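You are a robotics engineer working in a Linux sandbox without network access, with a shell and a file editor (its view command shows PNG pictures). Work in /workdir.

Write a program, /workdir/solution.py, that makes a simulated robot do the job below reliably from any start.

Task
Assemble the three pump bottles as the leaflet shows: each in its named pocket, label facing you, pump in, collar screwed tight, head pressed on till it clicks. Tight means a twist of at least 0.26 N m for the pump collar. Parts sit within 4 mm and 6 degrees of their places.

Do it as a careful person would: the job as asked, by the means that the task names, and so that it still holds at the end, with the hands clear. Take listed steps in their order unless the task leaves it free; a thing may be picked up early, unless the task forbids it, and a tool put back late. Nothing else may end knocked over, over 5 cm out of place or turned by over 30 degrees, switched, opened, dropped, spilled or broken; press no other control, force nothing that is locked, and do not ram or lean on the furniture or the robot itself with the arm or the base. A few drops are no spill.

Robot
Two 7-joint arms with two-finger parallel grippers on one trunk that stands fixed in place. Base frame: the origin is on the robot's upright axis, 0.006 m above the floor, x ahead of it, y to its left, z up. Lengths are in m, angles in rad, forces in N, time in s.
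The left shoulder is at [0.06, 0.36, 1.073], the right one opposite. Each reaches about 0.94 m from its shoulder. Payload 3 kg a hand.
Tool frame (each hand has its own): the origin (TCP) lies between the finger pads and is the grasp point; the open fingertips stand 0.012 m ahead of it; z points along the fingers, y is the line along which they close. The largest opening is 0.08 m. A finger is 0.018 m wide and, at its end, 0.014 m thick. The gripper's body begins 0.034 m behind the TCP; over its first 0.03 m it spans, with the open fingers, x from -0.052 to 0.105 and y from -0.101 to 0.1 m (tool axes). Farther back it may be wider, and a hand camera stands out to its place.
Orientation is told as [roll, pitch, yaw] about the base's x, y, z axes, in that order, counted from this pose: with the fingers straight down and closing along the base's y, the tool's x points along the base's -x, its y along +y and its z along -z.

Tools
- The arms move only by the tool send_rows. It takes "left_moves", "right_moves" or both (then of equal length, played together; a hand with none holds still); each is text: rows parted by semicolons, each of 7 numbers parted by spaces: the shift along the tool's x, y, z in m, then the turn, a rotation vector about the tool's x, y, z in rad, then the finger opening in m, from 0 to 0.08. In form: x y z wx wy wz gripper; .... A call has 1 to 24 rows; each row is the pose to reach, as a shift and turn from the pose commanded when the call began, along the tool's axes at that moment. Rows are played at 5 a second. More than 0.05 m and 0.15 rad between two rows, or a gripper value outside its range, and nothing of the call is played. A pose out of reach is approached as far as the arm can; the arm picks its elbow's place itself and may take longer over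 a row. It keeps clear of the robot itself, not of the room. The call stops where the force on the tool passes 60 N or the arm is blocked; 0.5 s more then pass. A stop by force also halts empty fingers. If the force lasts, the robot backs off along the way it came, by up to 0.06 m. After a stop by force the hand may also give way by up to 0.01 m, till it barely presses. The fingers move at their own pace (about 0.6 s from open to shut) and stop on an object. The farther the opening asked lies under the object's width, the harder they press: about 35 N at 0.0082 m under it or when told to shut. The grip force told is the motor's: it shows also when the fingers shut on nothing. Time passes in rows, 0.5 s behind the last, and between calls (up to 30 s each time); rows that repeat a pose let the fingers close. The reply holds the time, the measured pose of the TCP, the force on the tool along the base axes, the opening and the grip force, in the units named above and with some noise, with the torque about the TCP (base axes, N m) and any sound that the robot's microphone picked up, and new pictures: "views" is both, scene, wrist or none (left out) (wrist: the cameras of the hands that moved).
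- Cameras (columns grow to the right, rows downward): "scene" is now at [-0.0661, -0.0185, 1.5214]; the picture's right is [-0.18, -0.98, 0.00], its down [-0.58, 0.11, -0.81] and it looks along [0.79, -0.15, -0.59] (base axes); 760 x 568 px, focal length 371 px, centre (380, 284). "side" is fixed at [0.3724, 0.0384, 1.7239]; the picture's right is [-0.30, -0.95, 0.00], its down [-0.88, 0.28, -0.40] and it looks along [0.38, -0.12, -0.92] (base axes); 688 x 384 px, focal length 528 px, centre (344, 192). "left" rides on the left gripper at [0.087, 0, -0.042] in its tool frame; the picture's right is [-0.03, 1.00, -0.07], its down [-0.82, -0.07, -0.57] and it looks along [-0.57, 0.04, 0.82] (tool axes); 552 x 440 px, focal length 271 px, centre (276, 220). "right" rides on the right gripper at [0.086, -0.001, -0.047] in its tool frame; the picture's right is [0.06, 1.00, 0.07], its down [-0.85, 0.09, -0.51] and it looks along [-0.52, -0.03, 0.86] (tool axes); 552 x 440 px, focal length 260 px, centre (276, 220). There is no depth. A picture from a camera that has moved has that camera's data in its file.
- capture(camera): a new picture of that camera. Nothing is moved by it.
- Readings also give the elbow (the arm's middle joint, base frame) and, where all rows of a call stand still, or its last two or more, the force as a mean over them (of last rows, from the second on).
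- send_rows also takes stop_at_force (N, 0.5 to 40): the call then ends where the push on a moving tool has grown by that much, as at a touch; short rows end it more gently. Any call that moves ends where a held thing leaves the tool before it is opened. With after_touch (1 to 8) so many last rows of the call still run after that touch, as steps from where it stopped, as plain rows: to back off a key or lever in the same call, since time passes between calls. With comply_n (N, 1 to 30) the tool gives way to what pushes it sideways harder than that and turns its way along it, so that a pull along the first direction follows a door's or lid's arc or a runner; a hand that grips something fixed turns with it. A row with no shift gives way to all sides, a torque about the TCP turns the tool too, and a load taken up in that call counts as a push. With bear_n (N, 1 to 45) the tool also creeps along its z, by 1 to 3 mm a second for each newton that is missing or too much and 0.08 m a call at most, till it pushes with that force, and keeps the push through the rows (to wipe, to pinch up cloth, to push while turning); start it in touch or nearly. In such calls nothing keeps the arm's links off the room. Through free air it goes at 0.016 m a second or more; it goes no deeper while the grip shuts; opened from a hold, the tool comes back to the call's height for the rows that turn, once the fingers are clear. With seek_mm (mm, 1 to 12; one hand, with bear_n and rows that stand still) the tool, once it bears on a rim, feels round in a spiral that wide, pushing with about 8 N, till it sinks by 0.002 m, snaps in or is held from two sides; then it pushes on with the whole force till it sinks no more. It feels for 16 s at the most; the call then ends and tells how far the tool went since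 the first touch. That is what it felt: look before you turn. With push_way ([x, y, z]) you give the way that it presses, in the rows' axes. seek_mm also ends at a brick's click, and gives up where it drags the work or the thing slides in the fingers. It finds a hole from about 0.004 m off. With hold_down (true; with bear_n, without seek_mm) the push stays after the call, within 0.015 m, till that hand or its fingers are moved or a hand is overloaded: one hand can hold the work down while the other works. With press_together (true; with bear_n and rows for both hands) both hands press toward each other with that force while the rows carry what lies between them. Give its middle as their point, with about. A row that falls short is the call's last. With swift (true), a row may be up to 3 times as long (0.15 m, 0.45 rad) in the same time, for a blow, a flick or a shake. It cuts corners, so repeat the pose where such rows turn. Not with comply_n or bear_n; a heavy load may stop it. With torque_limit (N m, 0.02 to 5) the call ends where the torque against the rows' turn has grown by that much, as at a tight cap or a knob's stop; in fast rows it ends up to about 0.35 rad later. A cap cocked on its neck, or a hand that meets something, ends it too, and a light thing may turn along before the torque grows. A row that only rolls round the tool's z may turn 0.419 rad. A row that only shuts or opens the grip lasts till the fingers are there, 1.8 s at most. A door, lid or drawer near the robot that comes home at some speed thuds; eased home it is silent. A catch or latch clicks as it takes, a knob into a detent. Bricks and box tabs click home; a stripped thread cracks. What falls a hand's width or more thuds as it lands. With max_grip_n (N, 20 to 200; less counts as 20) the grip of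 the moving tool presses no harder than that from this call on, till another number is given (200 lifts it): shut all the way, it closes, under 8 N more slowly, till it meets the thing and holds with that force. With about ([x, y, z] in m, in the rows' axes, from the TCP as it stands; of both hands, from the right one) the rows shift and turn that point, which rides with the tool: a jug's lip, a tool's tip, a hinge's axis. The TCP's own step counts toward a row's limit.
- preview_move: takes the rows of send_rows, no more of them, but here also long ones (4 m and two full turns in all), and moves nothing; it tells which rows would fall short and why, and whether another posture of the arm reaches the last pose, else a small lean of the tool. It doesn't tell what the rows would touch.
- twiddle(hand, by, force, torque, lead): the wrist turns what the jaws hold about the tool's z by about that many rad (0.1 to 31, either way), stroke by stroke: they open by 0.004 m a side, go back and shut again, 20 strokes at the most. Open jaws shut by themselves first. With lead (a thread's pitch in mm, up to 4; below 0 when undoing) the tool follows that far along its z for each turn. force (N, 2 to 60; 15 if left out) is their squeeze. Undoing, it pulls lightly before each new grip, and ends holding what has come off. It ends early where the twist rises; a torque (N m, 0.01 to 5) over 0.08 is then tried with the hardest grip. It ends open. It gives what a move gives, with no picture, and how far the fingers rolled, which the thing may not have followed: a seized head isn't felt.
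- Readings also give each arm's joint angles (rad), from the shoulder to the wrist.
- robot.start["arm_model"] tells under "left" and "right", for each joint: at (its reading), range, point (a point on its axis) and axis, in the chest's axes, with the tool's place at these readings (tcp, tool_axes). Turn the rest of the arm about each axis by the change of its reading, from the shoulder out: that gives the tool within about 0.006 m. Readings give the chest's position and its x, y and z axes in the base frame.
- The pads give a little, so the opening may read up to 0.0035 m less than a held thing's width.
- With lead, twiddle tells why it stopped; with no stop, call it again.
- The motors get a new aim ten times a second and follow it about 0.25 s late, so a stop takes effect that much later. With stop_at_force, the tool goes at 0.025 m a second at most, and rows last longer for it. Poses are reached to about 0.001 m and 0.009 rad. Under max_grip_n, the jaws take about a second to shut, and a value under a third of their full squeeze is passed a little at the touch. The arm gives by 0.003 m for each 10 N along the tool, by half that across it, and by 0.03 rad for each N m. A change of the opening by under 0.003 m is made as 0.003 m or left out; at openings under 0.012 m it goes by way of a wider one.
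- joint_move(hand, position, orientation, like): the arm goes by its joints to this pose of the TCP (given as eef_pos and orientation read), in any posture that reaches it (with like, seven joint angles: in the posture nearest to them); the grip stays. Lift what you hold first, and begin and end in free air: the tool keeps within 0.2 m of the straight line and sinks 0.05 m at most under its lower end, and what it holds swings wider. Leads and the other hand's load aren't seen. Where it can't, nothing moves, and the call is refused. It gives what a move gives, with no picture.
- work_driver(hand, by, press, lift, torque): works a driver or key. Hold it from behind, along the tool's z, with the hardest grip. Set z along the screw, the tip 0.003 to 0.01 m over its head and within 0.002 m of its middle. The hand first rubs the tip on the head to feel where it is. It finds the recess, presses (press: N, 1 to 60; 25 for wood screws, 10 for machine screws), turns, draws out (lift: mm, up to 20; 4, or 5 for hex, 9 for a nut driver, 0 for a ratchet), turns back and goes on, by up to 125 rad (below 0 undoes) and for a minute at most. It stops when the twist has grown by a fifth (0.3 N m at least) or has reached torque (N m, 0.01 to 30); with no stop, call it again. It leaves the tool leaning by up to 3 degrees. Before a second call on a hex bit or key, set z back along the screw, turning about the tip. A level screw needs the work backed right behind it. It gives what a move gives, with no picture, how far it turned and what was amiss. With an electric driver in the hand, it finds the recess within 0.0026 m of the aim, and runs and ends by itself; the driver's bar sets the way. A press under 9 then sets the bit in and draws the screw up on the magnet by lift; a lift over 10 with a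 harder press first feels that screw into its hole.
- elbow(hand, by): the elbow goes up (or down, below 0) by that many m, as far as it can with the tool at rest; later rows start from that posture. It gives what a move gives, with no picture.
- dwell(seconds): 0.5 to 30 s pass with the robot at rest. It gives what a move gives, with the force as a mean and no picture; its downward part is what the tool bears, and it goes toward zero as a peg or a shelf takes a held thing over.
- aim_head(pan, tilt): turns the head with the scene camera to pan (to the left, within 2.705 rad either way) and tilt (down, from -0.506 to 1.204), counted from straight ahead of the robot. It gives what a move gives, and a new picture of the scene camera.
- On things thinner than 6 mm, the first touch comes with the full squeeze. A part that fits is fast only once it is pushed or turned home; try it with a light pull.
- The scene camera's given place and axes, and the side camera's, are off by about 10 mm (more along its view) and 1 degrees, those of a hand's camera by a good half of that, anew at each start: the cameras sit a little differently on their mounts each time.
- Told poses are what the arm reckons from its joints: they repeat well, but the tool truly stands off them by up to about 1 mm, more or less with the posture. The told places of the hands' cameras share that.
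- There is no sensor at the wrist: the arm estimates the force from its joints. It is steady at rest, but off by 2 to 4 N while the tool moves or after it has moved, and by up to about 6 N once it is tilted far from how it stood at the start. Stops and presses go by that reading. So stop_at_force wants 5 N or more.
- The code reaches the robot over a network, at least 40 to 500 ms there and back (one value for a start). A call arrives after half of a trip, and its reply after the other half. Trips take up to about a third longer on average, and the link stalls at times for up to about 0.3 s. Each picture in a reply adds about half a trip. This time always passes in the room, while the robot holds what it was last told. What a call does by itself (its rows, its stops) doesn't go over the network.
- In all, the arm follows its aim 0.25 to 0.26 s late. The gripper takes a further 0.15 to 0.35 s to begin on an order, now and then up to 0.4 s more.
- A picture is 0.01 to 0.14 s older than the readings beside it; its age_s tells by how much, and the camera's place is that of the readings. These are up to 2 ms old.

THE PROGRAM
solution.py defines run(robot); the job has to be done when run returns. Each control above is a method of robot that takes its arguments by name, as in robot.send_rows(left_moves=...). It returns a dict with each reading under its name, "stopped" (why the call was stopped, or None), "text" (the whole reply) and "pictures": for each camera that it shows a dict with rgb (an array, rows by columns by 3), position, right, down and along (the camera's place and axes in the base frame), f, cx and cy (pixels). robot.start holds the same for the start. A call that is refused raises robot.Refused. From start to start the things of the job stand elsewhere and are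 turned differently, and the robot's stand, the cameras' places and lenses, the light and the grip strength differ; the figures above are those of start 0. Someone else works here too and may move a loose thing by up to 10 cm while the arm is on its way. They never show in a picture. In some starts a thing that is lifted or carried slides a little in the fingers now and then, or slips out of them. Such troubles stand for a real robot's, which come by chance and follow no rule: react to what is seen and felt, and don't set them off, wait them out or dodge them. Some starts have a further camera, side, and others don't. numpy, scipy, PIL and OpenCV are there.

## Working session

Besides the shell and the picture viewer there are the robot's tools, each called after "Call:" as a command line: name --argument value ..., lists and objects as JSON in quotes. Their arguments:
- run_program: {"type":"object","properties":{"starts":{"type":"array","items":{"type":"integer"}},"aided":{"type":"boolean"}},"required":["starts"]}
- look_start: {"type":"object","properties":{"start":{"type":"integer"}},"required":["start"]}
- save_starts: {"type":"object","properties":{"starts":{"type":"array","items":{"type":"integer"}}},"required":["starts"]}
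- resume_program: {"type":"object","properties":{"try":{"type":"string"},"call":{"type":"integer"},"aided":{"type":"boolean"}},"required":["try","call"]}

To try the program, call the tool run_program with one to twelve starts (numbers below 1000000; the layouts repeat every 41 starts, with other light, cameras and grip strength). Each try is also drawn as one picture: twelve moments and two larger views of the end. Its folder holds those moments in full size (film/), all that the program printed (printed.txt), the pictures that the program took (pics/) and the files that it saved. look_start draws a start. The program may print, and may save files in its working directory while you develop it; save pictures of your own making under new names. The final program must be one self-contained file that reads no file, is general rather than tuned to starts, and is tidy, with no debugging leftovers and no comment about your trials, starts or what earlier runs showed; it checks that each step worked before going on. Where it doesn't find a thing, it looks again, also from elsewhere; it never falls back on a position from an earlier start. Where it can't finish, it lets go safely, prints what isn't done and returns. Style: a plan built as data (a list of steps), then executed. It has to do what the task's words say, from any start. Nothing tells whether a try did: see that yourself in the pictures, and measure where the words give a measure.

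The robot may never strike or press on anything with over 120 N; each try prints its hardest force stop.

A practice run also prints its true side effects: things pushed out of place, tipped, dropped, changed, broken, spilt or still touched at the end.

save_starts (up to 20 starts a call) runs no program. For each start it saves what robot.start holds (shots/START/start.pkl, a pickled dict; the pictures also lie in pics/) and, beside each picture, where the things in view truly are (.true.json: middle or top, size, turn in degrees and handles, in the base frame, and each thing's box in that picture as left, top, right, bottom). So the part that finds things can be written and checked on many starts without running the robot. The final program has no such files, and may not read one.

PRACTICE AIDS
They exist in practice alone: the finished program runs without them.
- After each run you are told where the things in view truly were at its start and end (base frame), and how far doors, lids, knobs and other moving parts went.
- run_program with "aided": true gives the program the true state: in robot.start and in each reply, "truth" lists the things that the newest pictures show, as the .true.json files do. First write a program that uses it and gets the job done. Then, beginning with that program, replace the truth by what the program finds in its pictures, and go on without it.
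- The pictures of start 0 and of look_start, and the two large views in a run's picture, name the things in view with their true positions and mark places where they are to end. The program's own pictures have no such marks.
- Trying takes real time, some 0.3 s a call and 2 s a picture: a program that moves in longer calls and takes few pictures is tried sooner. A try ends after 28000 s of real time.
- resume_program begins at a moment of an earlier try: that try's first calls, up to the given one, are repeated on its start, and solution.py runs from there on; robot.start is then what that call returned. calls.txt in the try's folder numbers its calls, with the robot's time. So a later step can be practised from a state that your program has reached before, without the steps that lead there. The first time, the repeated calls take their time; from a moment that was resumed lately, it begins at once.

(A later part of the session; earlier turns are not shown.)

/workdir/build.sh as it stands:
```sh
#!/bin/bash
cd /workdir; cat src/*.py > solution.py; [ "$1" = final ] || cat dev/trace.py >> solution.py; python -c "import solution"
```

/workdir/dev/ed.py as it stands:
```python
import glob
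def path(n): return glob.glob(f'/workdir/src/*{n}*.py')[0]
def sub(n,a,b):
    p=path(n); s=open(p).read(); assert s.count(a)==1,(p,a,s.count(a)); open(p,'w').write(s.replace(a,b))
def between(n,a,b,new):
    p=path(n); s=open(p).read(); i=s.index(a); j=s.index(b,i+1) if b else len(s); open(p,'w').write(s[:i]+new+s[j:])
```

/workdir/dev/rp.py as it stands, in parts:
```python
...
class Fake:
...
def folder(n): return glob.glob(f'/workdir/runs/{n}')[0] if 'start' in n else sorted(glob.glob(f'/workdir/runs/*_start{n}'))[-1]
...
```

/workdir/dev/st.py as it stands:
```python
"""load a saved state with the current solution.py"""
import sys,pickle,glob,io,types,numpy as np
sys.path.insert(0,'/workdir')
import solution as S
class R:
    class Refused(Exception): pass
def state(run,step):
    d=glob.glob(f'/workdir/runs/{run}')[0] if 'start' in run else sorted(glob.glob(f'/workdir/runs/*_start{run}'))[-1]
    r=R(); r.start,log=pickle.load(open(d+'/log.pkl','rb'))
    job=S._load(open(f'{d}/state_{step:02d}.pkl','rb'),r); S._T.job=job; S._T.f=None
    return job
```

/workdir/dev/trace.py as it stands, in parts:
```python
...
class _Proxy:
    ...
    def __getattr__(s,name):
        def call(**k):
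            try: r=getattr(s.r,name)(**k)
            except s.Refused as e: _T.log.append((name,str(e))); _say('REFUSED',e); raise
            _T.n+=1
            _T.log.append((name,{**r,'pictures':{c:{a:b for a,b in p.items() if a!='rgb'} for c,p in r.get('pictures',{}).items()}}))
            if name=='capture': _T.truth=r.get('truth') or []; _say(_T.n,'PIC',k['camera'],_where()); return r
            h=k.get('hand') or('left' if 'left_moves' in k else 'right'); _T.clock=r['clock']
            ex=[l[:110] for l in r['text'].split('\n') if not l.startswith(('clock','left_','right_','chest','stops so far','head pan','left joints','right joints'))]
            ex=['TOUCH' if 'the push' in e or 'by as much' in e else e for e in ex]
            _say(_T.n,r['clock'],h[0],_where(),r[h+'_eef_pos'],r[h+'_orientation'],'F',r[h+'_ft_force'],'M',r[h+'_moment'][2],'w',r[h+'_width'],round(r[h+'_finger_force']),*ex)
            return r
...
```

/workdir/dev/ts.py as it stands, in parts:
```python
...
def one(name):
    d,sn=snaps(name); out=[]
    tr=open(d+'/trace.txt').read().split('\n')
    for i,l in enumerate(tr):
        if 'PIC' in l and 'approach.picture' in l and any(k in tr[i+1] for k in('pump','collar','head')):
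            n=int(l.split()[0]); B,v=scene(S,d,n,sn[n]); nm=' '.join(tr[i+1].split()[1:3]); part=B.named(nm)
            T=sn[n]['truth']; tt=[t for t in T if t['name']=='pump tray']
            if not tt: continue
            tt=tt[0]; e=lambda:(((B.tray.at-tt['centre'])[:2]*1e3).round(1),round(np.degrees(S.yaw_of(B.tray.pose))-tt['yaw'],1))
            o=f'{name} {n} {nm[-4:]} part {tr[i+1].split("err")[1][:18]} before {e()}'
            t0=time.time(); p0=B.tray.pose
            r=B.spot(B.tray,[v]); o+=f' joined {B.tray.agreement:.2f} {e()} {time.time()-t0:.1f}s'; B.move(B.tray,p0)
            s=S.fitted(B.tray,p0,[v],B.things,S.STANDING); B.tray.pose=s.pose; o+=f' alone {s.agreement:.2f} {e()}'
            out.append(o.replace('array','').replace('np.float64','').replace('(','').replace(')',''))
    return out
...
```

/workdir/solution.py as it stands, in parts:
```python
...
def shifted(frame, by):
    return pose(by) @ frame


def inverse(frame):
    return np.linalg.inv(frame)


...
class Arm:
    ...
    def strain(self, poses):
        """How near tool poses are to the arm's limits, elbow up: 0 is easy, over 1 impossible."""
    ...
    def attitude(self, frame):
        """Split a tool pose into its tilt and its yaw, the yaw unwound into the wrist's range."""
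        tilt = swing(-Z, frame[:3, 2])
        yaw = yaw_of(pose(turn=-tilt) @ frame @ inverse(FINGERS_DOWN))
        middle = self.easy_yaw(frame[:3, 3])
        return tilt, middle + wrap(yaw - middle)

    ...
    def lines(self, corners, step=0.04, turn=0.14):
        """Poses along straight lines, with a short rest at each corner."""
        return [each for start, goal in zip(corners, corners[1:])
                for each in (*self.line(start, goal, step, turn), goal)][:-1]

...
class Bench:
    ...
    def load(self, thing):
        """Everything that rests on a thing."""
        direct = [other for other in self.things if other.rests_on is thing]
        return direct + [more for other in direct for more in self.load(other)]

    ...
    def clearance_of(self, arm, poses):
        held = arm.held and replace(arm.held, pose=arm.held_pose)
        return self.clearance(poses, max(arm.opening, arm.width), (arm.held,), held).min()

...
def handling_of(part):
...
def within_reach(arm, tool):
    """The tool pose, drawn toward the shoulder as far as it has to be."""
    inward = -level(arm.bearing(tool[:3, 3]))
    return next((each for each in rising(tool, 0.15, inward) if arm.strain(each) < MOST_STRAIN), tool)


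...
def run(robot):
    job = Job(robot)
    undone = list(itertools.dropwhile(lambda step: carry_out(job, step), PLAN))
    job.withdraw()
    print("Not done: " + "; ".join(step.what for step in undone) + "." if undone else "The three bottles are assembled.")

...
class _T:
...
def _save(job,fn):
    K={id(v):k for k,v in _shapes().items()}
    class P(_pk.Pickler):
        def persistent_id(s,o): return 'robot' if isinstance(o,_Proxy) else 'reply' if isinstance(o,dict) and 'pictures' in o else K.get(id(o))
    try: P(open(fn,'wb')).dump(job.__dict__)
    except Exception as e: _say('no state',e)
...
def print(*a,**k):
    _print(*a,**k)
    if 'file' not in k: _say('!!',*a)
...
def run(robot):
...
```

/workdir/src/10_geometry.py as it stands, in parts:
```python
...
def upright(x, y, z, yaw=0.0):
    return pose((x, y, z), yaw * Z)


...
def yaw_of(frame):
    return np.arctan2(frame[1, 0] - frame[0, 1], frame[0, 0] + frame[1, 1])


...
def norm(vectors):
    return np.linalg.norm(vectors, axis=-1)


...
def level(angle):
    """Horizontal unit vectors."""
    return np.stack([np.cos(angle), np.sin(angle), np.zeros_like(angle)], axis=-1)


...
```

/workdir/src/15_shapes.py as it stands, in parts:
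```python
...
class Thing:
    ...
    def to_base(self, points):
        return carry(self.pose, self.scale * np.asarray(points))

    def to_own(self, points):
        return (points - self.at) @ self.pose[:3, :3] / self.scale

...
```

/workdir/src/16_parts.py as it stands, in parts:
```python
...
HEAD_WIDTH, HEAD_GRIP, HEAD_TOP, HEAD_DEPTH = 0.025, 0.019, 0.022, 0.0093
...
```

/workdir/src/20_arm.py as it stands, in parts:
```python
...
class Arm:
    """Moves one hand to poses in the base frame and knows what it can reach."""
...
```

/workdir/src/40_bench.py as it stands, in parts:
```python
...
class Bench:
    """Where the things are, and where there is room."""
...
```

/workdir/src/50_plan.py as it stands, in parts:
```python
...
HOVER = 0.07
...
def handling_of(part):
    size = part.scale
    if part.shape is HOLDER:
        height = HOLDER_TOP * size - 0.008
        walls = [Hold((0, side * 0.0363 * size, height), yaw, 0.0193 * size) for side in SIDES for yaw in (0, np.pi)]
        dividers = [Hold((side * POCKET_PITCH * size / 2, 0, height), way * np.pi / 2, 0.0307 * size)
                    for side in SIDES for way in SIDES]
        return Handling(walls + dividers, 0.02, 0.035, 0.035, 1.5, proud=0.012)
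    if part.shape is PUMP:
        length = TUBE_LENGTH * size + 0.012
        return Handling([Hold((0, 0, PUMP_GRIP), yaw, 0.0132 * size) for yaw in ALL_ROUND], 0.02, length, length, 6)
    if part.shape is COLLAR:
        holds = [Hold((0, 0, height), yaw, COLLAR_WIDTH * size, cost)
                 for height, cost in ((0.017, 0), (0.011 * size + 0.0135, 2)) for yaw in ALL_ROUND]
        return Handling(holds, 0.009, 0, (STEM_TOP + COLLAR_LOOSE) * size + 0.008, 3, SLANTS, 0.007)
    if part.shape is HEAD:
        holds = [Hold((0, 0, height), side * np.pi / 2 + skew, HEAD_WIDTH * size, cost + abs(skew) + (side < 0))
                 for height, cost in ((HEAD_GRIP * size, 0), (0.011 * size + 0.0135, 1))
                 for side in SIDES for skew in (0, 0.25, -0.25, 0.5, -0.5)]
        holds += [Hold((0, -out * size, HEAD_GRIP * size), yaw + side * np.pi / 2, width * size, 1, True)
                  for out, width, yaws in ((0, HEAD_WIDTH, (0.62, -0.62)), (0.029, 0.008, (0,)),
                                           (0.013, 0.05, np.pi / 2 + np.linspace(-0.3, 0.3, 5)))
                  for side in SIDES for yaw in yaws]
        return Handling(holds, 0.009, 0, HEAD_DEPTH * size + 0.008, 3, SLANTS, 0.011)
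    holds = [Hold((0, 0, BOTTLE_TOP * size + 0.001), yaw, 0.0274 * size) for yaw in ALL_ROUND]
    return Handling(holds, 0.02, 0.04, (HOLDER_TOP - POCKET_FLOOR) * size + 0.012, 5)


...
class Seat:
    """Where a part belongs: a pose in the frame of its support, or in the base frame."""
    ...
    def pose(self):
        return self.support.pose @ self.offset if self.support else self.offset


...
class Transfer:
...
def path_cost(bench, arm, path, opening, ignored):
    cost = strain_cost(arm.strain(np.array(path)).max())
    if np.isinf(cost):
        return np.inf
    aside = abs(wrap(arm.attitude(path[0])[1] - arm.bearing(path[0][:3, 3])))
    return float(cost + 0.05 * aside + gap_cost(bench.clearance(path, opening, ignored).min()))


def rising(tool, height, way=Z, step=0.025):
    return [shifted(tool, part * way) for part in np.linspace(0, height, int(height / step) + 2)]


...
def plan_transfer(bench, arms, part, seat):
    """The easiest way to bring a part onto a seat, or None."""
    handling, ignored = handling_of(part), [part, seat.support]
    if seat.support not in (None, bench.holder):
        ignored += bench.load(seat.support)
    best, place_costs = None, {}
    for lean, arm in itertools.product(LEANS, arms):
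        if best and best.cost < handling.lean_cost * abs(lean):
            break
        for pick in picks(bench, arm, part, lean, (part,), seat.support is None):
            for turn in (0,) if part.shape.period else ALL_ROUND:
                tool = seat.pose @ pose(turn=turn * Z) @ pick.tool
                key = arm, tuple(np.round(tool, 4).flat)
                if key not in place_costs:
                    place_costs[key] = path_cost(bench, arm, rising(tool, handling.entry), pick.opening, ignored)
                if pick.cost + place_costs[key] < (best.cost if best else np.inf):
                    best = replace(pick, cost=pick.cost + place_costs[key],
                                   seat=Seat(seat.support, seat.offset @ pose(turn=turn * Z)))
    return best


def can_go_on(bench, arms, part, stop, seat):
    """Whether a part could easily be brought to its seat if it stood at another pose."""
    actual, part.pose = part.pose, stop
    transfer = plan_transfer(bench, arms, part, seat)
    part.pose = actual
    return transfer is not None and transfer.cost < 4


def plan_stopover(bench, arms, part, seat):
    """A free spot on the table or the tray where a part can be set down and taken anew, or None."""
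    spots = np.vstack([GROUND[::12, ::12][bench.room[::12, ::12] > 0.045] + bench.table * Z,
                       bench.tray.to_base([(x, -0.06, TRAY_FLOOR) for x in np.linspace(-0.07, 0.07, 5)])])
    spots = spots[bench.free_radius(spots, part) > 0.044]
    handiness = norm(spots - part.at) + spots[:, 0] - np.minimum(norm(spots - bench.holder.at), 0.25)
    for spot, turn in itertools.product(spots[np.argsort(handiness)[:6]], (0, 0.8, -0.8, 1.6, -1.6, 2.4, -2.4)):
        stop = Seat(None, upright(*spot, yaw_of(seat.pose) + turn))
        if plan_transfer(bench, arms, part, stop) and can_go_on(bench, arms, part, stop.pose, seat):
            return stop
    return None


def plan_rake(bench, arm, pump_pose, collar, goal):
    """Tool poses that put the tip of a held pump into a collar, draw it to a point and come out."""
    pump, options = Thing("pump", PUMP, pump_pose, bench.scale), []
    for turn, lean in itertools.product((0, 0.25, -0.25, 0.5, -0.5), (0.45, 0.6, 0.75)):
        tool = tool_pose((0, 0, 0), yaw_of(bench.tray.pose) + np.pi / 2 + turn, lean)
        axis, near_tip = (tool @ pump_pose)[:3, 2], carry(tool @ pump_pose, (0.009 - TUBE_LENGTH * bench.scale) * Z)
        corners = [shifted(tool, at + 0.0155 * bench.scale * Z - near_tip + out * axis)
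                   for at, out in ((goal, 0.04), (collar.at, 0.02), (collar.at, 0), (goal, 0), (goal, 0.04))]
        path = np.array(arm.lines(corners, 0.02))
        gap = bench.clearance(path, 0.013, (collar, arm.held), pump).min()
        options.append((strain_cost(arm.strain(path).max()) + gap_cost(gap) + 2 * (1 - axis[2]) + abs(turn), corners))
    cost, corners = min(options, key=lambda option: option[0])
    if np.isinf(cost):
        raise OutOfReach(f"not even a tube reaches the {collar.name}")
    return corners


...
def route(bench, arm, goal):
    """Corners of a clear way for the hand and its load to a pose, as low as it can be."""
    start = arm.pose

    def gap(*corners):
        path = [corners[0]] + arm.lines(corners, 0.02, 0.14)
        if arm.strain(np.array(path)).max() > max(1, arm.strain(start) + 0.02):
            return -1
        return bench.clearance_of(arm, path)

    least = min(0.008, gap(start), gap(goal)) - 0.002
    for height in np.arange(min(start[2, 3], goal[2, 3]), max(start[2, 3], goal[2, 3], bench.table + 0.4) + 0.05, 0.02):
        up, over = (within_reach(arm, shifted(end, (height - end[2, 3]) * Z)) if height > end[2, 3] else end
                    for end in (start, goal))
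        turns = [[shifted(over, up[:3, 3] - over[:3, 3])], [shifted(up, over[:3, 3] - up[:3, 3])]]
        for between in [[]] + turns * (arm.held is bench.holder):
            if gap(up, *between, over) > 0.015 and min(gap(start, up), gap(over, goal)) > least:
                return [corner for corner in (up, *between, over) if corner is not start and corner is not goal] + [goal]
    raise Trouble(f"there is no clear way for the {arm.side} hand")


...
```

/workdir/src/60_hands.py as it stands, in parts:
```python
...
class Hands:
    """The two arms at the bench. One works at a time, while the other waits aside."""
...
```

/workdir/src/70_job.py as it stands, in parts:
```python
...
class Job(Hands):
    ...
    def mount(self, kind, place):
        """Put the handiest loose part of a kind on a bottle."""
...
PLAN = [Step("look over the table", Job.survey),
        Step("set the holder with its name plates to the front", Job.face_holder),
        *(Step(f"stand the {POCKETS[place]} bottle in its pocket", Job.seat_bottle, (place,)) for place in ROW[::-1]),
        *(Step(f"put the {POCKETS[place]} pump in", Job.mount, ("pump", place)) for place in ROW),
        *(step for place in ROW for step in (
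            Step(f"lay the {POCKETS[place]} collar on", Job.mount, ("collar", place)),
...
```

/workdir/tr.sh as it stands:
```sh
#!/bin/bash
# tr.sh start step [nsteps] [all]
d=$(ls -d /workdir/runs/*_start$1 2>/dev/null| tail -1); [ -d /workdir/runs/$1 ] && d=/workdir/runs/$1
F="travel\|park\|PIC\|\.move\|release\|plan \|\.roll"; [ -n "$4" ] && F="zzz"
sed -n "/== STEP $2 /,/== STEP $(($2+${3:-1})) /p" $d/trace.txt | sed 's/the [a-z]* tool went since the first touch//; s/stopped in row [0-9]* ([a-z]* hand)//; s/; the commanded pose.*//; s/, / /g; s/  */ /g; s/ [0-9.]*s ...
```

```bash
cd /workdir && ./tr.sh 230 23 1 all | cut -c1-170; ./tr.sh 228 20 1 | cut -c1-170 | head -70
```

```text
== STEP 23 check the finished set after call 504
505 968.5 r look.travel.move [0.5408 0.0348 1.0118] [-0.002 -0.229 0.499] F [0.7 1.3 1.0] M 0.22 w 0.0795 0
506 PIC right look_from_front.look.picture
507 972.7 r travel.park.move [0.5595 -0.4202 1.1025] [0.002 -0.002 0.002] F [-0.5 0.2 -1.0] M -0.07 w 0.0795 0
508 975.3 r travel.park.fold [0.4207 -0.4199 1.1004] [0.0 0.002 0.002] F [-0.8 -0.9 0.6] M 0.07 w 0.0795 0
509 978.8 l look.travel.move [0.5512 0.1241 1.0072] [-0.007 -0.127 -0.498] F [1.1 -2.2 -1.5] M 0.22 w 0.08 0
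510 PIC left look_from_front.look.picture
510 spot holder True 0.67 moved [-0.1 0.1 0. ] -0.1 no truth
 final brown bottle 0.61 [1.3 1.4 0. ] 6.2 no truth
!! Trying to check the finished set: the brown bottle does not sit as it should.
511 984.9 l back_off.feel [0.5516 0.1238 1.0773] [-0.007 -0.126 -0.498] F [-2.6 -1.7 -3.2] M -0.01 w 0.08 0
512 987.4 l look.travel.move [0.5474 0.0328 1.0051] [-0.007 -0.124 0.501] F [-0.9 0.2 -0.3] M 0.18 w 0.08 0
513 PIC left look_from_front.look.picture
514 990.7 l look.travel.move [0.552 0.1233 1.0046] [-0.003 -0.126 -0.506] F [-0.6 -0.7 -0.4] M 0.15 w 0.08 0
515 PIC left look_from_front.look.picture
515 spot holder True 0.69 moved [ 0.3 -0.3 0. ] 0.0 no truth
 final brown bottle 0.62 [0.9 0.8 0. ] 2.9 no truth
 final green bottle 0.53 [ 2. -0.1 -0.4] -0.8 no truth
 final blue bottle 0.67 [ 0.2 -0.6 0.1] -0.2 no truth
 final first pump 0.68 [-0.2 0.6 -0.4] 168.6 no truth
 final third collar 0.66 [0.4 0.5 0.1] 6.1 no truth
 final first head 0.66 [-0.2 0.7 0.5] 1.3 no truth
 final third pump 0.74 [ 0.9 0.1 -0.8] 119.7 no truth
 final first collar 0.70 [ 0.7 -0.1 0. ] 6.7 no truth
 final third head 0.66 [1.2 0.2 0.2] -1.0 no truth
 final second pump 0.64 [-0.5 -0.6 0. ] 107.2 no truth
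 final second collar 0.62 [ 0. -0.6 0.2] -5.2 no truth
 final second head 0.66 [-0.1 -0.5 0.1] -3.8 no truth
516 996.3 l withdraw.back_off.feel [0.5523 0.1232 1.0754] [-0.003 -0.126 -0.501] F [-1.7 -2.4 -2.1] M -0.05 w 0.08 0
517 998.8 l withdraw.park.move [0.5602 0.4202 1.0989] [-0.004 -0.004 -0.005] F [0.4 -2.4 -1.3] M -0.01 w 0.08 0
518 1000.7 l withdraw.park.fold [0.4197 0.4201 1.1002] [-0.002 -0.005 0.004] F [-0.9 -1.1 0.6] M 0.02 w 0.08 0
!! The three bottles are assembled.
!! clock 1000.7 calls 518 cpu 82
== STEP 20 put the right head on after call 494
496 spot third head True 0.78 moved [-0. -0. 0.] 0.0 no truth
498 791.5 r take.reach.feel [0.6654 -0.1703 0.7683] [0.0 0.005 0.53] F [0.2 0.7 1.4] M 0.04 w 0.034 0
499 792.7 r bring.take.grip [0.6654 -0.1696 0.7685] [0.005 0.002 0.526] F [0.2 0.6 1.0] M 0.01 w 0.0 48
!! Trying to put the right head on: the fingers did not close on the third head.
501 797.5 r back_off.feel [0.6651 -0.1699 0.8384] [0.005 0.002 0.526] F [1.1 0.1 -0.9] M -0.06 w 0.026 0
503 spot third head False 0.03 moved [0. 0. 0.] 0.0 no truth
507 spot third head True 0.83 moved [ -1.7 -73.1 -0. ] -5.7 no truth
509 spot third head True 0.74 moved [0. 0. 0.] -0.0 no truth
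511 823.4 r take.reach.feel [0.6643 -0.2431 0.7687] [0.0 -0.204 0.672] F [-1.0 -1.6 -0.6] M 0.22 w 0.0344 0
512 824.6 r bring.take.grip [0.6642 -0.2431 0.7687] [0.0 -0.204 0.672] F [-0.7 -1.7 -0.4] M 0.22 w 0.0238 62
515 inhand third head 0.45 [-0.1 -0.7 -0.4] [-0. 0. -0.] no truth
515 spot holder True 0.74 moved [-0.5 1.3 0. ] -0.1 no truth
515 spot blue bottle True 0.77 moved [-0.3 0.3 0. ] 0.0 no truth
518 836.1 r put.feel_for_stem.feel [0.6405 0.0004 0.927] [0.002 -0.204 2.793] F [-0.4 0.0 0.8] M -0.1 w 0.0238 63 TOUCH
520 839.1 r put.feel_for_stem.feel [0.6417 0.0042 0.9252] [0.002 -0.204 2.793] F [-1.2 0.2 -0.1] M -0.1 w 0.0238 63 TOUCH
521 843.0 r put.shove.feel [0.6426 0.0032 0.9177] [-0.005 -0.199 2.793] F [-0.1 -0.5 0.8] M 0.06 w 0.0238 63 heard: snap TOUCH
524 spot holder True 0.69 moved [-0.3 0. 0. ] -0.0 no truth
 axis third head 0.08 [0.2 0.4 7.3] -8.1 no truth
525 847.1 r put.let_go.feel [0.6424 0.0034 0.9179] [-0.005 -0.199 2.793] F [0.3 0.5 1.3] M 0.08 w 0.0498 0
526 848.1 r put.let_go.feel [0.6496 0.0007 0.9166] [-0.005 -0.199 2.793] F [0.0 -0.1 0.6] M -0.19 w 0.0498 0
528 spot holder True 0.70 moved [0.2 0.1 0. ] 0.0 no truth
 axis third head 0.13 [-0. -0.1 6.4] -0.2 no truth
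529 851.4 r put.let_go.feel [0.6424 0.0035 0.9172] [-0.005 -0.199 2.793] F [1.1 -1.0 1.4] M -0.05 w 0.0498 0
530 852.3 r put.let_go.feel [0.6354 0.0057 0.9197] [-0.005 -0.199 2.793] F [1.1 -1.3 -0.4] M -0.14 w 0.0498 0
532 spot holder True 0.70 moved [ 0. -0.2 0. ] -0.0 no truth
 axis third head 0.13 [ 0.2 -0.4 6. ] 1.5 no truth
!! Trying to put the right head on: the third head does not sit in its place.
533 857.6 r back_off.feel [0.6421 0.0039 1.0057] [-0.005 -0.199 2.793] F [1.0 -0.3 -1.4] M -0.23 w 0.0498 0
537 spot holder True 0.68 moved [ 0.5 -0.7 0. ] 0.3 no truth
 axis third head 0.66 [-0. -0.1 0.6] 0.9 no truth
== STEP 21 press the right head home after call 537
```

```bash
cd /workdir && cat dev/rp.py; cat dev/mover.py dev/mv.py
```

```text
"""replay a run offline with the run's own solution.py; snapshots at each picture"""
import sys,pickle,glob,types,copy,os,io,numpy as np,cv2
from lib import overlay,grid,load
class End(BaseException): pass
class Fake:
    class Refused(Exception): pass
    def __init__(s,d,upto): 
        s.d=d; s.start,s.log=pickle.load(open(d+'/log.pkl','rb')); s.i=0; s.n=0; s.upto=upto; s.files=iter(sorted((f for f in glob.glob(d+'/pics/*.png') if '/000_' not in f),key=lambda f:int(os.path.basename(f).split('_')[0])))
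    def __getattr__(s,name):
        if name.startswith('__'): raise AttributeError(name)
        def call(**k):
            if s.hook: s.hook(s.n)
            if s.n>=s.upto or s.i>=len(s.log): raise End()
            nm,r=s.log[s.i]; s.i+=1
            assert nm==name,(s.n,nm,name)
            if isinstance(r,str): raise s.Refused(r)
            s.n+=1
            for c,p in r['pictures'].items(): p['file']=next(s.files); p['rgb']=cv2.imread(p['file'])[...,::-1].copy()
            return r
        return call
def folder(n): return glob.glob(f'/workdir/runs/{n}')[0] if 'start' in n else sorted(glob.glob(f'/workdir/runs/*_start{n}'))[-1]
def snaps(name):
    """{call number: (things, view data)} as the program believed just after using that picture"""
    d=folder(name); fn=d+'/snaps.pkl'
    if os.path.exists(fn): return d,pickle.load(open(fn,'rb'))
    S=types.ModuleType('R'); sys.modules['R']=S; S._REPLAY=1
    exec(compile(open(d+'/solution.py').read(),d+'/solution.py','exec'),S.__dict__); S._T.f=io.StringIO(); S._print=lambda *a,**k:0
    R=Fake(d,1e9); out={}; last={}
    init=S.View.__init__
    def vi(v,arm,p): init(v,arm,p); last[R.n]=(arm,p,arm.width)
    S.View.__init__=vi
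    def hook(n):
        if n in last and n not in out:
            arm,p,w=last[n]; B=S._T.job.bench
            out[n]=dict(things=[(t.name,t.pose.copy(),t.scale,t.rests_on and t.rests_on.name,t.lost) for t in B.things],table=B.table,side=arm.side,pic={a:b for a,b in p.items() if a!='rgb'},width=w,told=arm.told_mount,err=arm.mount_error,balance=arm.balance,held=arm.held and arm.held.name,truth=S._T.truth,tool=arm.pose,room=B.room,backdrop=B.backdrop)
    R.hook=hook
    try: S.run(R)
    except End: pass
    except Exception as e: print('replay ended:',repr(e))
    hook(R.n); pickle.dump(out,open(fn,'wb')); return d,out
def scene(S,d,n,s):
    from lib import FakeArm
    a=FakeArm(S,s['side'],s['told']); a.mount_error=s['err']; a.balance=s['balance']; a.width=s['width']; a.pose=s['tool']
    rgb=cv2.imread(s['pic']['file'])[...,::-1].copy(); v=S.View(a,{**s['pic'],'rgb':rgb}); v.rgb=rgb
    B=S.Bench(); sh={'holder':S.HOLDER,'pump':S.PUMP,'collar':S.COLLAR,'head':S.HEAD,'tray':S.PUMP_TRAY}
    B.things=[S.Thing(nm,sh.get(nm.split()[-1]) or S.BOTTLES[nm.split()[0]],p.copy(),k,lost=l) for nm,p,k,r,l in s['things']]
    for t,x in zip(B.things,s['things']): t.rests_on=x[3] and B.named(x[3])
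    if B.things: B.holder=B.things[0]; B.scale=B.holder.scale
    B.tray=next((t for t in B.things if t.kind=='tray'),None); B.table=s['table']; B.room=s['room']; B.backdrop=s['backdrop']; a.held=s['held'] and B.named(s['held'])
    return B,v
if __name__=='__main__':
    S=load(); ims=[]
    for arg in sys.argv[1:]:
        name,ns=arg.split(':'); d,sn=snaps(name)
        for n in map(int,ns.split(',')):
            B,v=scene(S,d,n,sn[n]); im=v.rgb[...,::-1].copy()
            for t in B.things:
                if not t.lost: im[v.cells(v.project(v.edges(t,B.things)['point']))]=(255,0,255)
            cv2.putText(im,f'{name}:{n}',(4,430),0,.5,(0,255,255),1); ims.append(im)
    grid(ims,min(3,len(ims)))
import sys,glob,pickle,numpy as np,re
np.set_printoptions(precision=3,suppress=True,linewidth=200)
for d in sorted(glob.glob(f'/workdir/runs/{sys.argv[1]}_start*/log.pkl')):
    st,log=pickle.load(open(d,'rb')); log=[x for x in log if not isinstance(x[1],str)]
    tr=open(d.replace('log.pkl','trace.txt')).read().split('\n')
    known=[]; out=[]
    for n,(name,r) in enumerate(log,1):
        if name!='capture': continue
        for t in r.get('truth') or []:
            if t['name'] in('pump collar','pump head') and t['centre'][2]<.79:
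                c=np.array(t['centre'])
                if not any(k[0]==t['name'] and np.linalg.norm(k[1]-c)<.008 for k in known):
                    known.append((t['name'],c))
                    if n>30:
                        i=next(i for i,l in enumerate(tr) if l.startswith(f'{n} PIC'))
                        print(d.split('/')[3],n,t['name'],c,t['tilt'],'|',tr[i][4:50],'|',tr[i+1][:40])
from st import *
import time,collections
rng=np.random.default_rng(int(sys.argv[2])); kind=sys.argv[1]
def cases(kind,n=6):
  for d in sorted(glob.glob('/workdir/runs/02[1-4]*')):
    for step in {'head':(14,18),'collar':(8,12)}[kind]:
        try: J=state(d.split('/')[-1],step)
        except Exception as e: continue
        B=J.bench; parts=[t for t in B.things if t.kind==kind and t.rests_on is B.tray]
        if not parts: continue
        for k in range(n):
            p=parts[k%len(parts)]; old=p.pose
            others=np.vstack([t.to_base(t.shape.points) for t in B.things if t is not p]); others=others[others[:,2]<B.table+.03]
            while 1:
                p.pose=S.shifted(old,rng.uniform(.05,.1)*S.level(rng.uniform(0,6.3)))@S.pose(turn=rng.uniform(-.5,.5)*S.Z*(kind=='head'))
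                P=p.to_base(p.shape.points)
                if (abs(B.tray.to_own(P)[:,:2])<(.127,.107)).all() and S.norm((others[:,None]-P[::3])[...,:2]).min()>.008: break
            yield d[-12:],J,p,J.seat_for(kind,S.ROW[3-len(parts)])
            p.pose=old
if __name__=='__main__':
  C=collections.Counter()
  for n,J,p,seat in cases(kind,int(sys.argv[3])):
    B=J.bench; t0=time.time(); t=S.plan_transfer(B,J.arms,p,seat)
    r='direct' if t else 'relay' if any(1 for l in S.LEANS for a in J.arms for _ in S.picks(B,a,p,l,(p,),True)) else 'nopick'
    if r=='relay' and not S.plan_stopover(B,J.arms,p,seat): r='norelay'
    if r in('nopick','norelay') and kind=='collar':
        g=S.rake_goal(B,J.arms,p,seat)
        r='nogoal' if g is None else 'rake' if S.plan_rake(B,J.right,S.inverse(S.tool_pose((0,0,.0175))),p,g) else 'norake'
    C[r]+=1
    if r[:2]=='no': print(n,r,B.tray.to_own(p.at)[:2].round(3),round(np.degrees(S.yaw_of(S.inverse(B.tray.pose)@p.pose))) if kind=='head' else sum(t.kind==kind and t.rests_on is B.tray for t in B.things),'%.0fs'%(time.time()-t0),flush=True)
  print(C)
```

```bash
cd /workdir/dev && cat > at.py <<'E'
"""at(run, call): replay a run with its own program up to a call; returns (module, job); also saves the state for the current program"""
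import sys,types,io,pickle,os
from rp import Fake,End,folder
def at(name,call):
    d=folder(name); fn=f'{d}/state_{call+100}.pkl'
    if not os.path.exists(fn):
        S=types.ModuleType('R'); sys.modules['R']=S; S._REPLAY=1
        exec(compile(open(d+'/solution.py').read(),d+'/solution.py','exec'),S.__dict__); S._T.f=io.StringIO(); S._print=lambda *a,**k:0
        R=Fake(d,call); R.hook=None
        try: S.run(R)
        except End: pass
        S._save(S._T.job,fn)
    import st
    J=st.state(os.path.basename(d),call+100)
    log=[r for n,r in pickle.load(open(d+'/log.pkl','rb'))[1] if not isinstance(r,str)][:call]
    last=[r for r in log if 'left_eef_pos' in r][-1]
    for a in J.arms: a.reply=last
    return J
E
cat > q1.py <<'E'
from at import at
from st import S,np
J=at('226',445); B=J.bench; a=J.right; t=a.transfer
print(t.seat.pose, a.held.name)
goal=S.shifted(t.seat.pose,S.handling_of(a.held).entry*S.Z)@S.inverse(a.held_pose)
print(goal, a.attitude(goal), a.attitude(a.pose), a.strain(goal), B.clearance_of(a,[goal]), B.clearance_of(a,[a.pose]))
for h in np.arange(.8,1.15,.04):
    up,over=(S.within_reach(a,S.shifted(e,(h-e[2,3])*S.Z)) for e in (a.pose,goal))
    print(round(h,2),[(round(B.clearance_of(a,p),4),round(a.strain(np.array(p)).max(),2)) for p in (a.lines((a.pose,up),.02),a.lines((up,over),.02),a.lines((over,goal),.02))])
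E
python q1.py
```

```text
[[ 0.9998 -0.0221  0.      0.6937]
 [ 0.0221  0.9998  0.     -0.2759]
 [ 0.      0.      1.      0.7459]
 [ 0.      0.      0.      1.    ]] first head
[[ 0.9204  0.0231 -0.3902  0.6946]
 [ 0.0209 -0.9997 -0.0099 -0.2882]
 [-0.3903  0.0009 -0.9207  0.7823]
 [ 0.      0.      0.      1.    ]] (array([-0.0101,  0.4009,  0.    ]), np.float64(3.1645200430478857)) (array([ 0.0125, -0.4018,  0.    ]), np.float64(0.02640750280678872)) 0.45419754171864524 0.0063882771836452495 0.012577519972926249
0.8 [(np.float64(0.0146), np.float64(0.22)), (np.float64(-0.0219), np.float64(0.45)), (np.float64(0.0064), np.float64(0.45))]
0.84 [(np.float64(0.0162), np.float64(0.09)), (np.float64(-0.0088), np.float64(0.45)), (np.float64(-0.0092), np.float64(0.45))]
0.88 [(np.float64(0.0206), np.float64(0.07)), (np.float64(0.0139), np.float64(0.45)), (np.float64(-0.0095), np.float64(0.45))]
0.92 [(np.float64(0.0221), np.float64(0.07)), (np.float64(0.05), np.float64(0.44)), (np.float64(-0.0096), np.float64(0.45))]
0.96 [(np.float64(0.0228), np.float64(0.06)), (np.float64(0.05), np.float64(0.44)), (np.float64(-0.0097), np.float64(0.45))]
1.0 [(np.float64(0.0233), np.float64(0.06)), (np.float64(0.05), np.float64(0.44)), (np.float64(-0.0098), np.float64(0.45))]
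1.04 [(np.float64(0.0236), np.float64(0.06)), (np.float64(0.05), np.float64(0.43)), (np.float64(-0.0098), np.float64(0.45))]
1.08 [(np.float64(0.0238), np.float64(0.06)), (np.float64(0.05), np.float64(0.43)), (np.float64(-0.0098), np.float64(0.45))]
1.12 [(np.float64(0.0239), np.float64(0.06)), (np.float64(0.05), np.float64(0.42)), (np.float64(-0.0098), np.float64(0.45))]
```

```bash
cd /workdir/dev && python - <<'E'
from ed import *
sub('50_','''                    place_costs[key] = path_cost(bench, arm, rising(tool, handling.entry), pick.opening, ignored)''',
'''                    path = rising(tool, handling.entry if seat.support else 2 * HOVER)
                    place_costs[key] = path_cost(bench, arm, path, pick.opening, ignored)''')
E
cd .. && ./build.sh && cd dev && cat > dry.py <<'E'
"""kinematic dry runs of mount() with randomly moved parts: dry.py kind seed n"""
from st import *
import time,collections
from scipy.spatial.transform import Rotation
def setpose(a,T):
    a.reply={**a.reply,a.side+'_eef_pos':T[:3,3].copy(),a.side+'_orientation':Rotation.from_matrix((T@S.inverse(S.FINGERS_DOWN))[:3,:3]).as_euler('xyz'),a.side+'_width':a.opening or getattr(a,'w',0)}; a.aim=T
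    if a.held: a.held.pose=T@a.held_pose
G={'min':1,'on':True}
def play(a,poses,**k):
    import sys
    B=S._T.job.bench
    if sys._getframe(2).f_code.co_name in('travel','park'): G['min']=min(G['min'],B.clearance_of(a,poses))
    setpose(a,poses[-1])
def grip(a,w,n): a.opening=0.; a.w=w; setpose(a,a.pose)
def release(a): a.held,a.opening=None,min(a.width+.026,.08); setpose(a,a.pose)
def spot(B,t,*a,**k): t.lost=False; t.agreement=1; return True
def sits(J,p,seat,v): p.pose=seat.pose; p.lost=False; return True
S.Arm.play=play; S.Arm.grip=grip; S.Arm.release=release; S.Arm.fold=lambda a:setpose(a,a.home); S.Arm.keep_elbow_up=S.Arm.picture=lambda a:None; S.Arm.shove=lambda a,s:None
S.Bench.spot=spot; S.Bench.spot_in_hand=S.Bench.refresh_tray=lambda *a:None; S.Hands.sits=sits; S.Hands.feel_for_stem=staticmethod(lambda a,g:setpose(a,g))
def load(d,step):
    J=state(d.split('/')[-1],step)
    n=int([l for l in open(d+'/trace.txt') if l.startswith(f'== STEP {step} ')][0].split()[-1])
    log=[r for _,r in pickle.load(open(d+'/log.pkl','rb'))[1] if not isinstance(r,str)][:n]
    for a in J.arms: a.reply=[r for r in log if 'left_eef_pos' in r][-1]
    return J
def one(args):
    d,step,kind,seed=args; rng=np.random.default_rng(seed)
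    try: J=load(d,step)
    except Exception as e: return
    B=J.bench; parts=[t for t in B.things if t.kind==kind and t.rests_on is B.tray]
    if not parts: return
    p=parts[seed%len(parts)]; old=p.pose; place=S.PLAN[step].arguments[1]
    others=np.vstack([t.to_base(t.shape.points) for t in B.things if t is not p]); others=others[others[:,2]<B.table+.03]
    while 1:
        p.pose=S.shifted(old,rng.uniform(.05,.1)*S.level(rng.uniform(0,6.3)))@S.pose(turn=rng.uniform(-.5,.5)*S.Z*(kind=='head'))
        P=p.to_base(p.shape.points)
        if (abs(B.tray.to_own(P)[:,:2])<(.127,.107)).all() and S.norm((others[:,None]-P[::3])[...,:2]).min()>.008: break
    where=(B.tray.to_own(p.at)[:2].round(3),round(np.degrees(S.yaw_of(S.inverse(B.tray.pose)@p.pose))))
    for q in parts:
        if q is not p: J.chosen['x',id(q)]=q
    G['min']=1; t0=time.time()
    try: J.mount(kind,place); r='ok'
    except S.Trouble as e: r=str(e).replace(p.name,kind)
    if r!='ok' or G['min']<0 or time.time()-t0>25: print(d[-12:],step,seed,r,*where,'gap %.3f %.0fs'%(G['min'],time.time()-t0),flush=True)
    return r
if __name__=='__main__':
    import multiprocessing as mp
    kind=sys.argv[1]; jobs=[(d,step,kind) for d in sorted(glob.glob('/workdir/runs/'+(sys.argv[4] if len(sys.argv)>4 else '03[1-9]*'))) for step in {'head':(14,20),'collar':(8,12)}[kind] for k in range(int(sys.argv[3]))]
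    with mp.Pool() as P: print(collections.Counter(P.map(one,[(*j,int(sys.argv[2])+i) for i,j in enumerate(jobs)],1)))
E
nproc; OMP_NUM_THREADS=1 OPENBLAS_NUM_THREADS=1 timeout 550 python dry.py head 0 12
```

```text
2
031_start211 14 5 no hand can bring the head to its place [-0.099  0.012] 127 gap 1.000 33s
031_start228 14 74 no hand can bring the head to its place [-0.043  0.029] -97 gap 1.000 15s
031_start228 14 76 no hand can bring the head to its place [0.073 0.015] 70 gap 1.000 13s
031_start228 14 80 no hand can bring the head to its place [-0.064  0.032] -140 gap 1.000 15s
031_start228 14 83 there is no clear way for the right hand [-0.069  0.009] -107 gap 0.019 5s
031_start228 20 85 there is no clear way for the right hand [-0.001  0.008] -97 gap 0.016 3s
031_start228 20 86 there is no clear way for the right hand [0.008 0.009] -100 gap 0.015 2s
031_start228 20 91 there is no clear way for the right hand [-0.018  0.006] -96 gap 0.022 3s
031_start228 20 92 there is no clear way for the right hand [-0.067  0.011] -94 gap 0.017 4s
031_start229 14 104 no hand can bring the head to its place [0.003 0.022] 137 gap 1.000 18s
031_start229 14 105 no hand can bring the head to its place [-0.038  0.031] 31 gap 1.000 19s
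031_start229 14 106 no hand can bring the head to its place [0.076 0.034] -11 gap 1.000 15s
031_start229 20 118 there is no clear way for the right hand [0.078 0.006] 121 gap 0.019 3s
031_start229 20 115 no hand can bring the head to its place [0.042 0.018] 112 gap 1.000 14s
031_start230 20 141 no hand can bring the head to its place [-0.079  0.001] -91 gap 1.000 16s
Counter({'ok': 117, None: 12, 'no hand can bring the head to its place': 9, 'there is no clear way for the right hand': 6})
```

```bash
cd /workdir/dev && cat > q2.py <<'E'
from dry import *
R0=S.route
def route(B,a,goal):
    try: return R0(B,a,goal)
    except S.Trouble:
        print(sys._getframe(2).f_code.co_name,a.held and a.held.name,'from',a.pose[:3,3],a.attitude(a.pose),'to',goal[:3,3],a.attitude(goal),a.strain(a.pose),a.strain(goal),B.clearance_of(a,[a.pose]),B.clearance_of(a,[goal]))
        for h in np.arange(.88,1.15,.08):
            up,over=(S.within_reach(a,S.shifted(e,(h-e[2,3])*S.Z)) if h>e[2,3] else e for e in (a.pose,goal))
            print(round(h,2),['%.3f %.2f'%(B.clearance_of(a,p),a.strain(np.array(p)).max()) for p in (a.lines((a.pose,up),.02),a.lines((up,over),.02),a.lines((over,goal),.02))])
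        raise
S.route=route
for s,st,seed in ((228,14,83),(228,20,85),(229,20,118)): one((f'/workdir/runs/031_start{s}',st,'head',seed))
E
python q2.py
```

```text
present third head from [ 0.6999 -0.1263  0.8289] (array([-0.1151, -0.2771,  0.    ]), np.float64(-0.39366348087093295)) to [ 0.6495 -0.1528  0.7862] (array([ 0.2273,  0.1958, -0.    ]), np.float64(2.2818252066370297)) 0.0 0.0 0.038521771276065264 0.006899661857696235
0.88 ['0.039 0.00', '0.021 0.00', '0.003 0.00']
0.96 ['0.039 0.00', '0.050 0.00', '0.003 0.00']
1.04 ['0.039 0.00', '0.050 0.00', '0.003 0.00']
1.12 ['0.039 0.00', '0.050 0.00', '0.003 0.00']
031_start228 14 83 there is no clear way for the right hand [-0.069  0.009] -107 gap 0.019 5s
present third head from [ 0.6877 -0.1988  0.8289] (array([-0.07  , -0.2917,  0.    ]), np.float64(-0.2353565877988526)) to [ 0.642  -0.2227  0.7862] (array([ 0.2285,  0.1944, -0.    ]), np.float64(2.2756505583649593)) 0.0 0.0 0.0392090285431701 0.0062301151560467255
0.88 ['0.039 0.00', '0.032 0.00', '0.003 0.00']
0.96 ['0.039 0.00', '0.050 0.00', '0.004 0.00']
1.04 ['0.040 0.00', '0.050 0.00', '0.004 0.00']
1.12 ['0.040 0.00', '0.050 0.00', '0.004 0.00']
031_start228 20 85 there is no clear way for the right hand [-0.001  0.008] -97 gap 0.016 3s
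present third head from [ 0.7231 -0.1439  0.8274] (array([-0.0472, -0.3972,  0.    ]), np.float64(-0.11832941352637749)) to [ 0.6974 -0.1587  0.7841] (array([-0.3087, -0.2543,  0.    ]), np.float64(-0.881712361951033)) 0.0 0.6692945055705307 0.015766843883084646 0.00369518505141872
0.88 ['0.032 0.00', '0.050 0.53', '0.001 0.67']
0.96 ['0.034 0.00', '0.050 0.42', '0.001 0.67']
1.04 ['0.034 0.00', '0.050 0.32', '0.001 0.67']
1.12 ['0.034 0.00', '0.050 0.21', '0.001 0.67']
031_start229 20 118 there is no clear way for the right hand [0.078 0.006] 121 gap 0.019 2s
```

```bash
cd /workdir && grep -l "slipped\|left the" runs/*/trace.txt; grep -h -B4 "slipped" runs/*/trace.txt | cut -c1-260; ls runs | wc -l; grep -h "^!! Trying" runs/0[23]*/trace.txt | sed 's/.*: //; s/first\|second\|third//' | sort | uniq -c | sort -rn
```

```text
runs/023_start203/trace.txt
runs/030_start223/trace.txt
31 96.9 l bring.take.move [0.8245, 0.177, 0.802] [-0.005, -0.099, -0.08] F [-0.2, -0.2, 0.8] M 0.02 w 0.0409 0
32 99.1 l bring.take.feel [0.8248, 0.1772, 0.7675] [0.003, -0.098, -0.082] F [0.5, -2.0, 0.0] M 0.09 w 0.0409 0
33 100.4 l bring.take.grip [0.8248, 0.1776, 0.7675] [0.003, -0.098, -0.08] F [0.5, -1.1, 0.3] M 0.05 w 0.0205 50
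34 101.9 l bring.take.move [0.8244, 0.177, 0.8028] [0.0, -0.103, -0.073] F [1.8, -0.6, -1.1] M -0.09 w 0.0 29 stopped in row 3 (left hand): the held thing left the tool; the commanded pose is now the measured one
!! Trying to set the holder with its name plates to the front: the holder slipped out of the fingers.
--
36 93.4 l take.reach.feel [0.7316, 0.1901, 0.7634] [-0.002, 0.0, -0.056] F [-0.2, 0.5, 0.0] M -0.08 w 0.0378 0
37 94.8 l bring.take.grip [0.7316, 0.1903, 0.7634] [0.0, 0.0, -0.058] F [0.4, 0.3, 0.0] M -0.09 w 0.018 48
38 96.1 l bring.take.move [0.7308, 0.1918, 0.7984] [0.004, 0.0, -0.056] F [0.4, -0.6, -6.4] M -0.12 w 0.018 48
39 98.8 l present.travel.move [0.6187, 0.1285, 0.7987] [0.003, -0.002, -1.396] F [0.5, -1.2, 0.6] M 0.08 w 0.0 37 stopped in row 10 (left hand): the held thing left the tool; the commanded pose is now the measured one
!! Trying to set the holder with its name plates to the front: the holder slipped out of the fingers.
85
     12 the hand was stopped on the collar.
     11 the fingers met something on their way to the  collar.
     10 no hand can bring the  collar to its place.
      9 the  head does not sit in its place.
      6 the  head is not to be found.
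      5 there is no room to turn the holder.
      5 there is no clear way for the right hand.
      5 the label does not face the front.
      4 the holder does not stay in its place.
      4 the arm was blocked; the commanded pose is now the measured one).
      4 the  head does not stay in its place.
      4 the  head does not go home.
      4 the  head does not find the stem.
      4 the  collar does not line up with its place.
      4 no hand can bring the  head to its place.
      3 the right hand did not get to its place (it fell short).
      3 the blue bottle does not stay in its place.
      3 the arm was blocked (forearm on something outside); the commanded pose is now the measured one).
      3 the  collar is not to be found.
      3 the  collar does not sit in its place.
      3 the  collar does not go home.
      2 the holder slipped out of the fingers.
      2 the holder is not to be found.
      2 the fingers did not close on the  collar.
      1 the left hand did not get to its place (it fell short).
      1 the holder is not where it was.
      1 the holder does not come free.
      1 the green bottle does not sit in its place.
      1 the green bottle does not line up with its place.
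      1 the green bottle does not go home.
      1 the fingers did not close on the  head.
      1 the collar does not sit down on its neck.
      1 the collar does not get tight.
      1 the brown bottle does not sit in its place.
      1 the brown bottle does not sit as it should.
      1 the brown bottle does not go home.
      1 the  pump does not line up with its place.
```

```bash
cd /workdir/dev && python - <<'E'
from ed import *
between('50_','''    least = min(0.008, gap(start), gap(goal)) - 0.002''','''        up, over = (within''','''    ample = min(0.008, gap(start), gap(goal)) - 0.002
    heights = np.arange(min(start[2, 3], goal[2, 3]), max(start[2, 3], goal[2, 3], bench.table + 0.4) + 0.05, 0.02)
    for least, height in itertools.product((ample, min(ample, 0) - 0.001), heights):
''')
sub('50_','''                return [corner for corner in (up, *between, over) if corner is not start and corner is not goal] + [goal]''',
'''                return [each for each in (up, *between, over) if each is not start and each is not goal] + [goal]''')
sub('50_','''((0, HEAD_WIDTH, (0.62, -0.62)), (0.029, 0.008, (0,)),
                                           (0.013, 0.05, np.pi / 2 + np.linspace(-0.3, 0.3, 5)))''','''((0, HEAD_WIDTH + 0.002, (0.62, -0.62, 0.8, -0.8)), (0.029, 0.008, (0,)),
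                                           (0.013, 0.05, np.pi / 2 + np.linspace(-0.36, 0.36, 5)))''')
between('50_','''    for spot, turn in itertools.product(spots[np.argsort(handiness)[:6]]''','''def plan_rake''','''    stops = (Seat(None, upright(*spot, yaw_of(seat.pose) + turn))
             for turn in (0, 1.6, -1.6, 0.8, -0.8, 2.4, -2.4) for spot in spots[np.argsort(handiness)[:6]])
    transfers = (plan_transfer(bench, arms, part, stop) for stop in stops)
    useful = (transfer for transfer in transfers if transfer and can_go_on(bench, arms, part, transfer.seat.pose, seat))
    best = min(itertools.islice(useful, 5), key=lambda transfer: transfer.cost, default=None)
    return best and best.seat


''')
E
cd .. && ./build.sh && cd dev && sed -i "s/'head':(14,20)/'head':(20,)/" dry.py && OMP_NUM_THREADS=1 OPENBLAS_NUM_THREADS=1 timeout 570 python dry.py head 0 30
```

```text
031_start227 20 77 ok [-0.07 -0.01] -108 gap 0.009 31s
031_start228 20 92 ok [-0.067  0.011] -94 gap 0.009 27s
031_start228 20 100 ok [-0.043  0.   ] -109 gap 0.009 25s
031_start228 20 105 no hand can bring the head to its place [-0.05  0.03] -137 gap 1.000 17s
031_start228 20 115 no hand can bring the head to its place [-0.055  0.038] -136 gap 1.000 13s
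031_start228 20 118 no hand can bring the head to its place [-0.019  0.041] -127 gap 1.000 13s
031_start229 20 120 no hand can bring the head to its place [0.008 0.024] 119 gap 1.000 14s
031_start229 20 144 no hand can bring the head to its place [0.007 0.021] 122 gap 1.000 17s
Counter({'ok': 145, None: 30, 'no hand can bring the head to its place': 5})
```

```bash
cd /workdir/dev && OMP_NUM_THREADS=1 OPENBLAS_NUM_THREADS=1 timeout 570 python dry.py collar 0 8
```

```text
Counter({'ok': 96})
```

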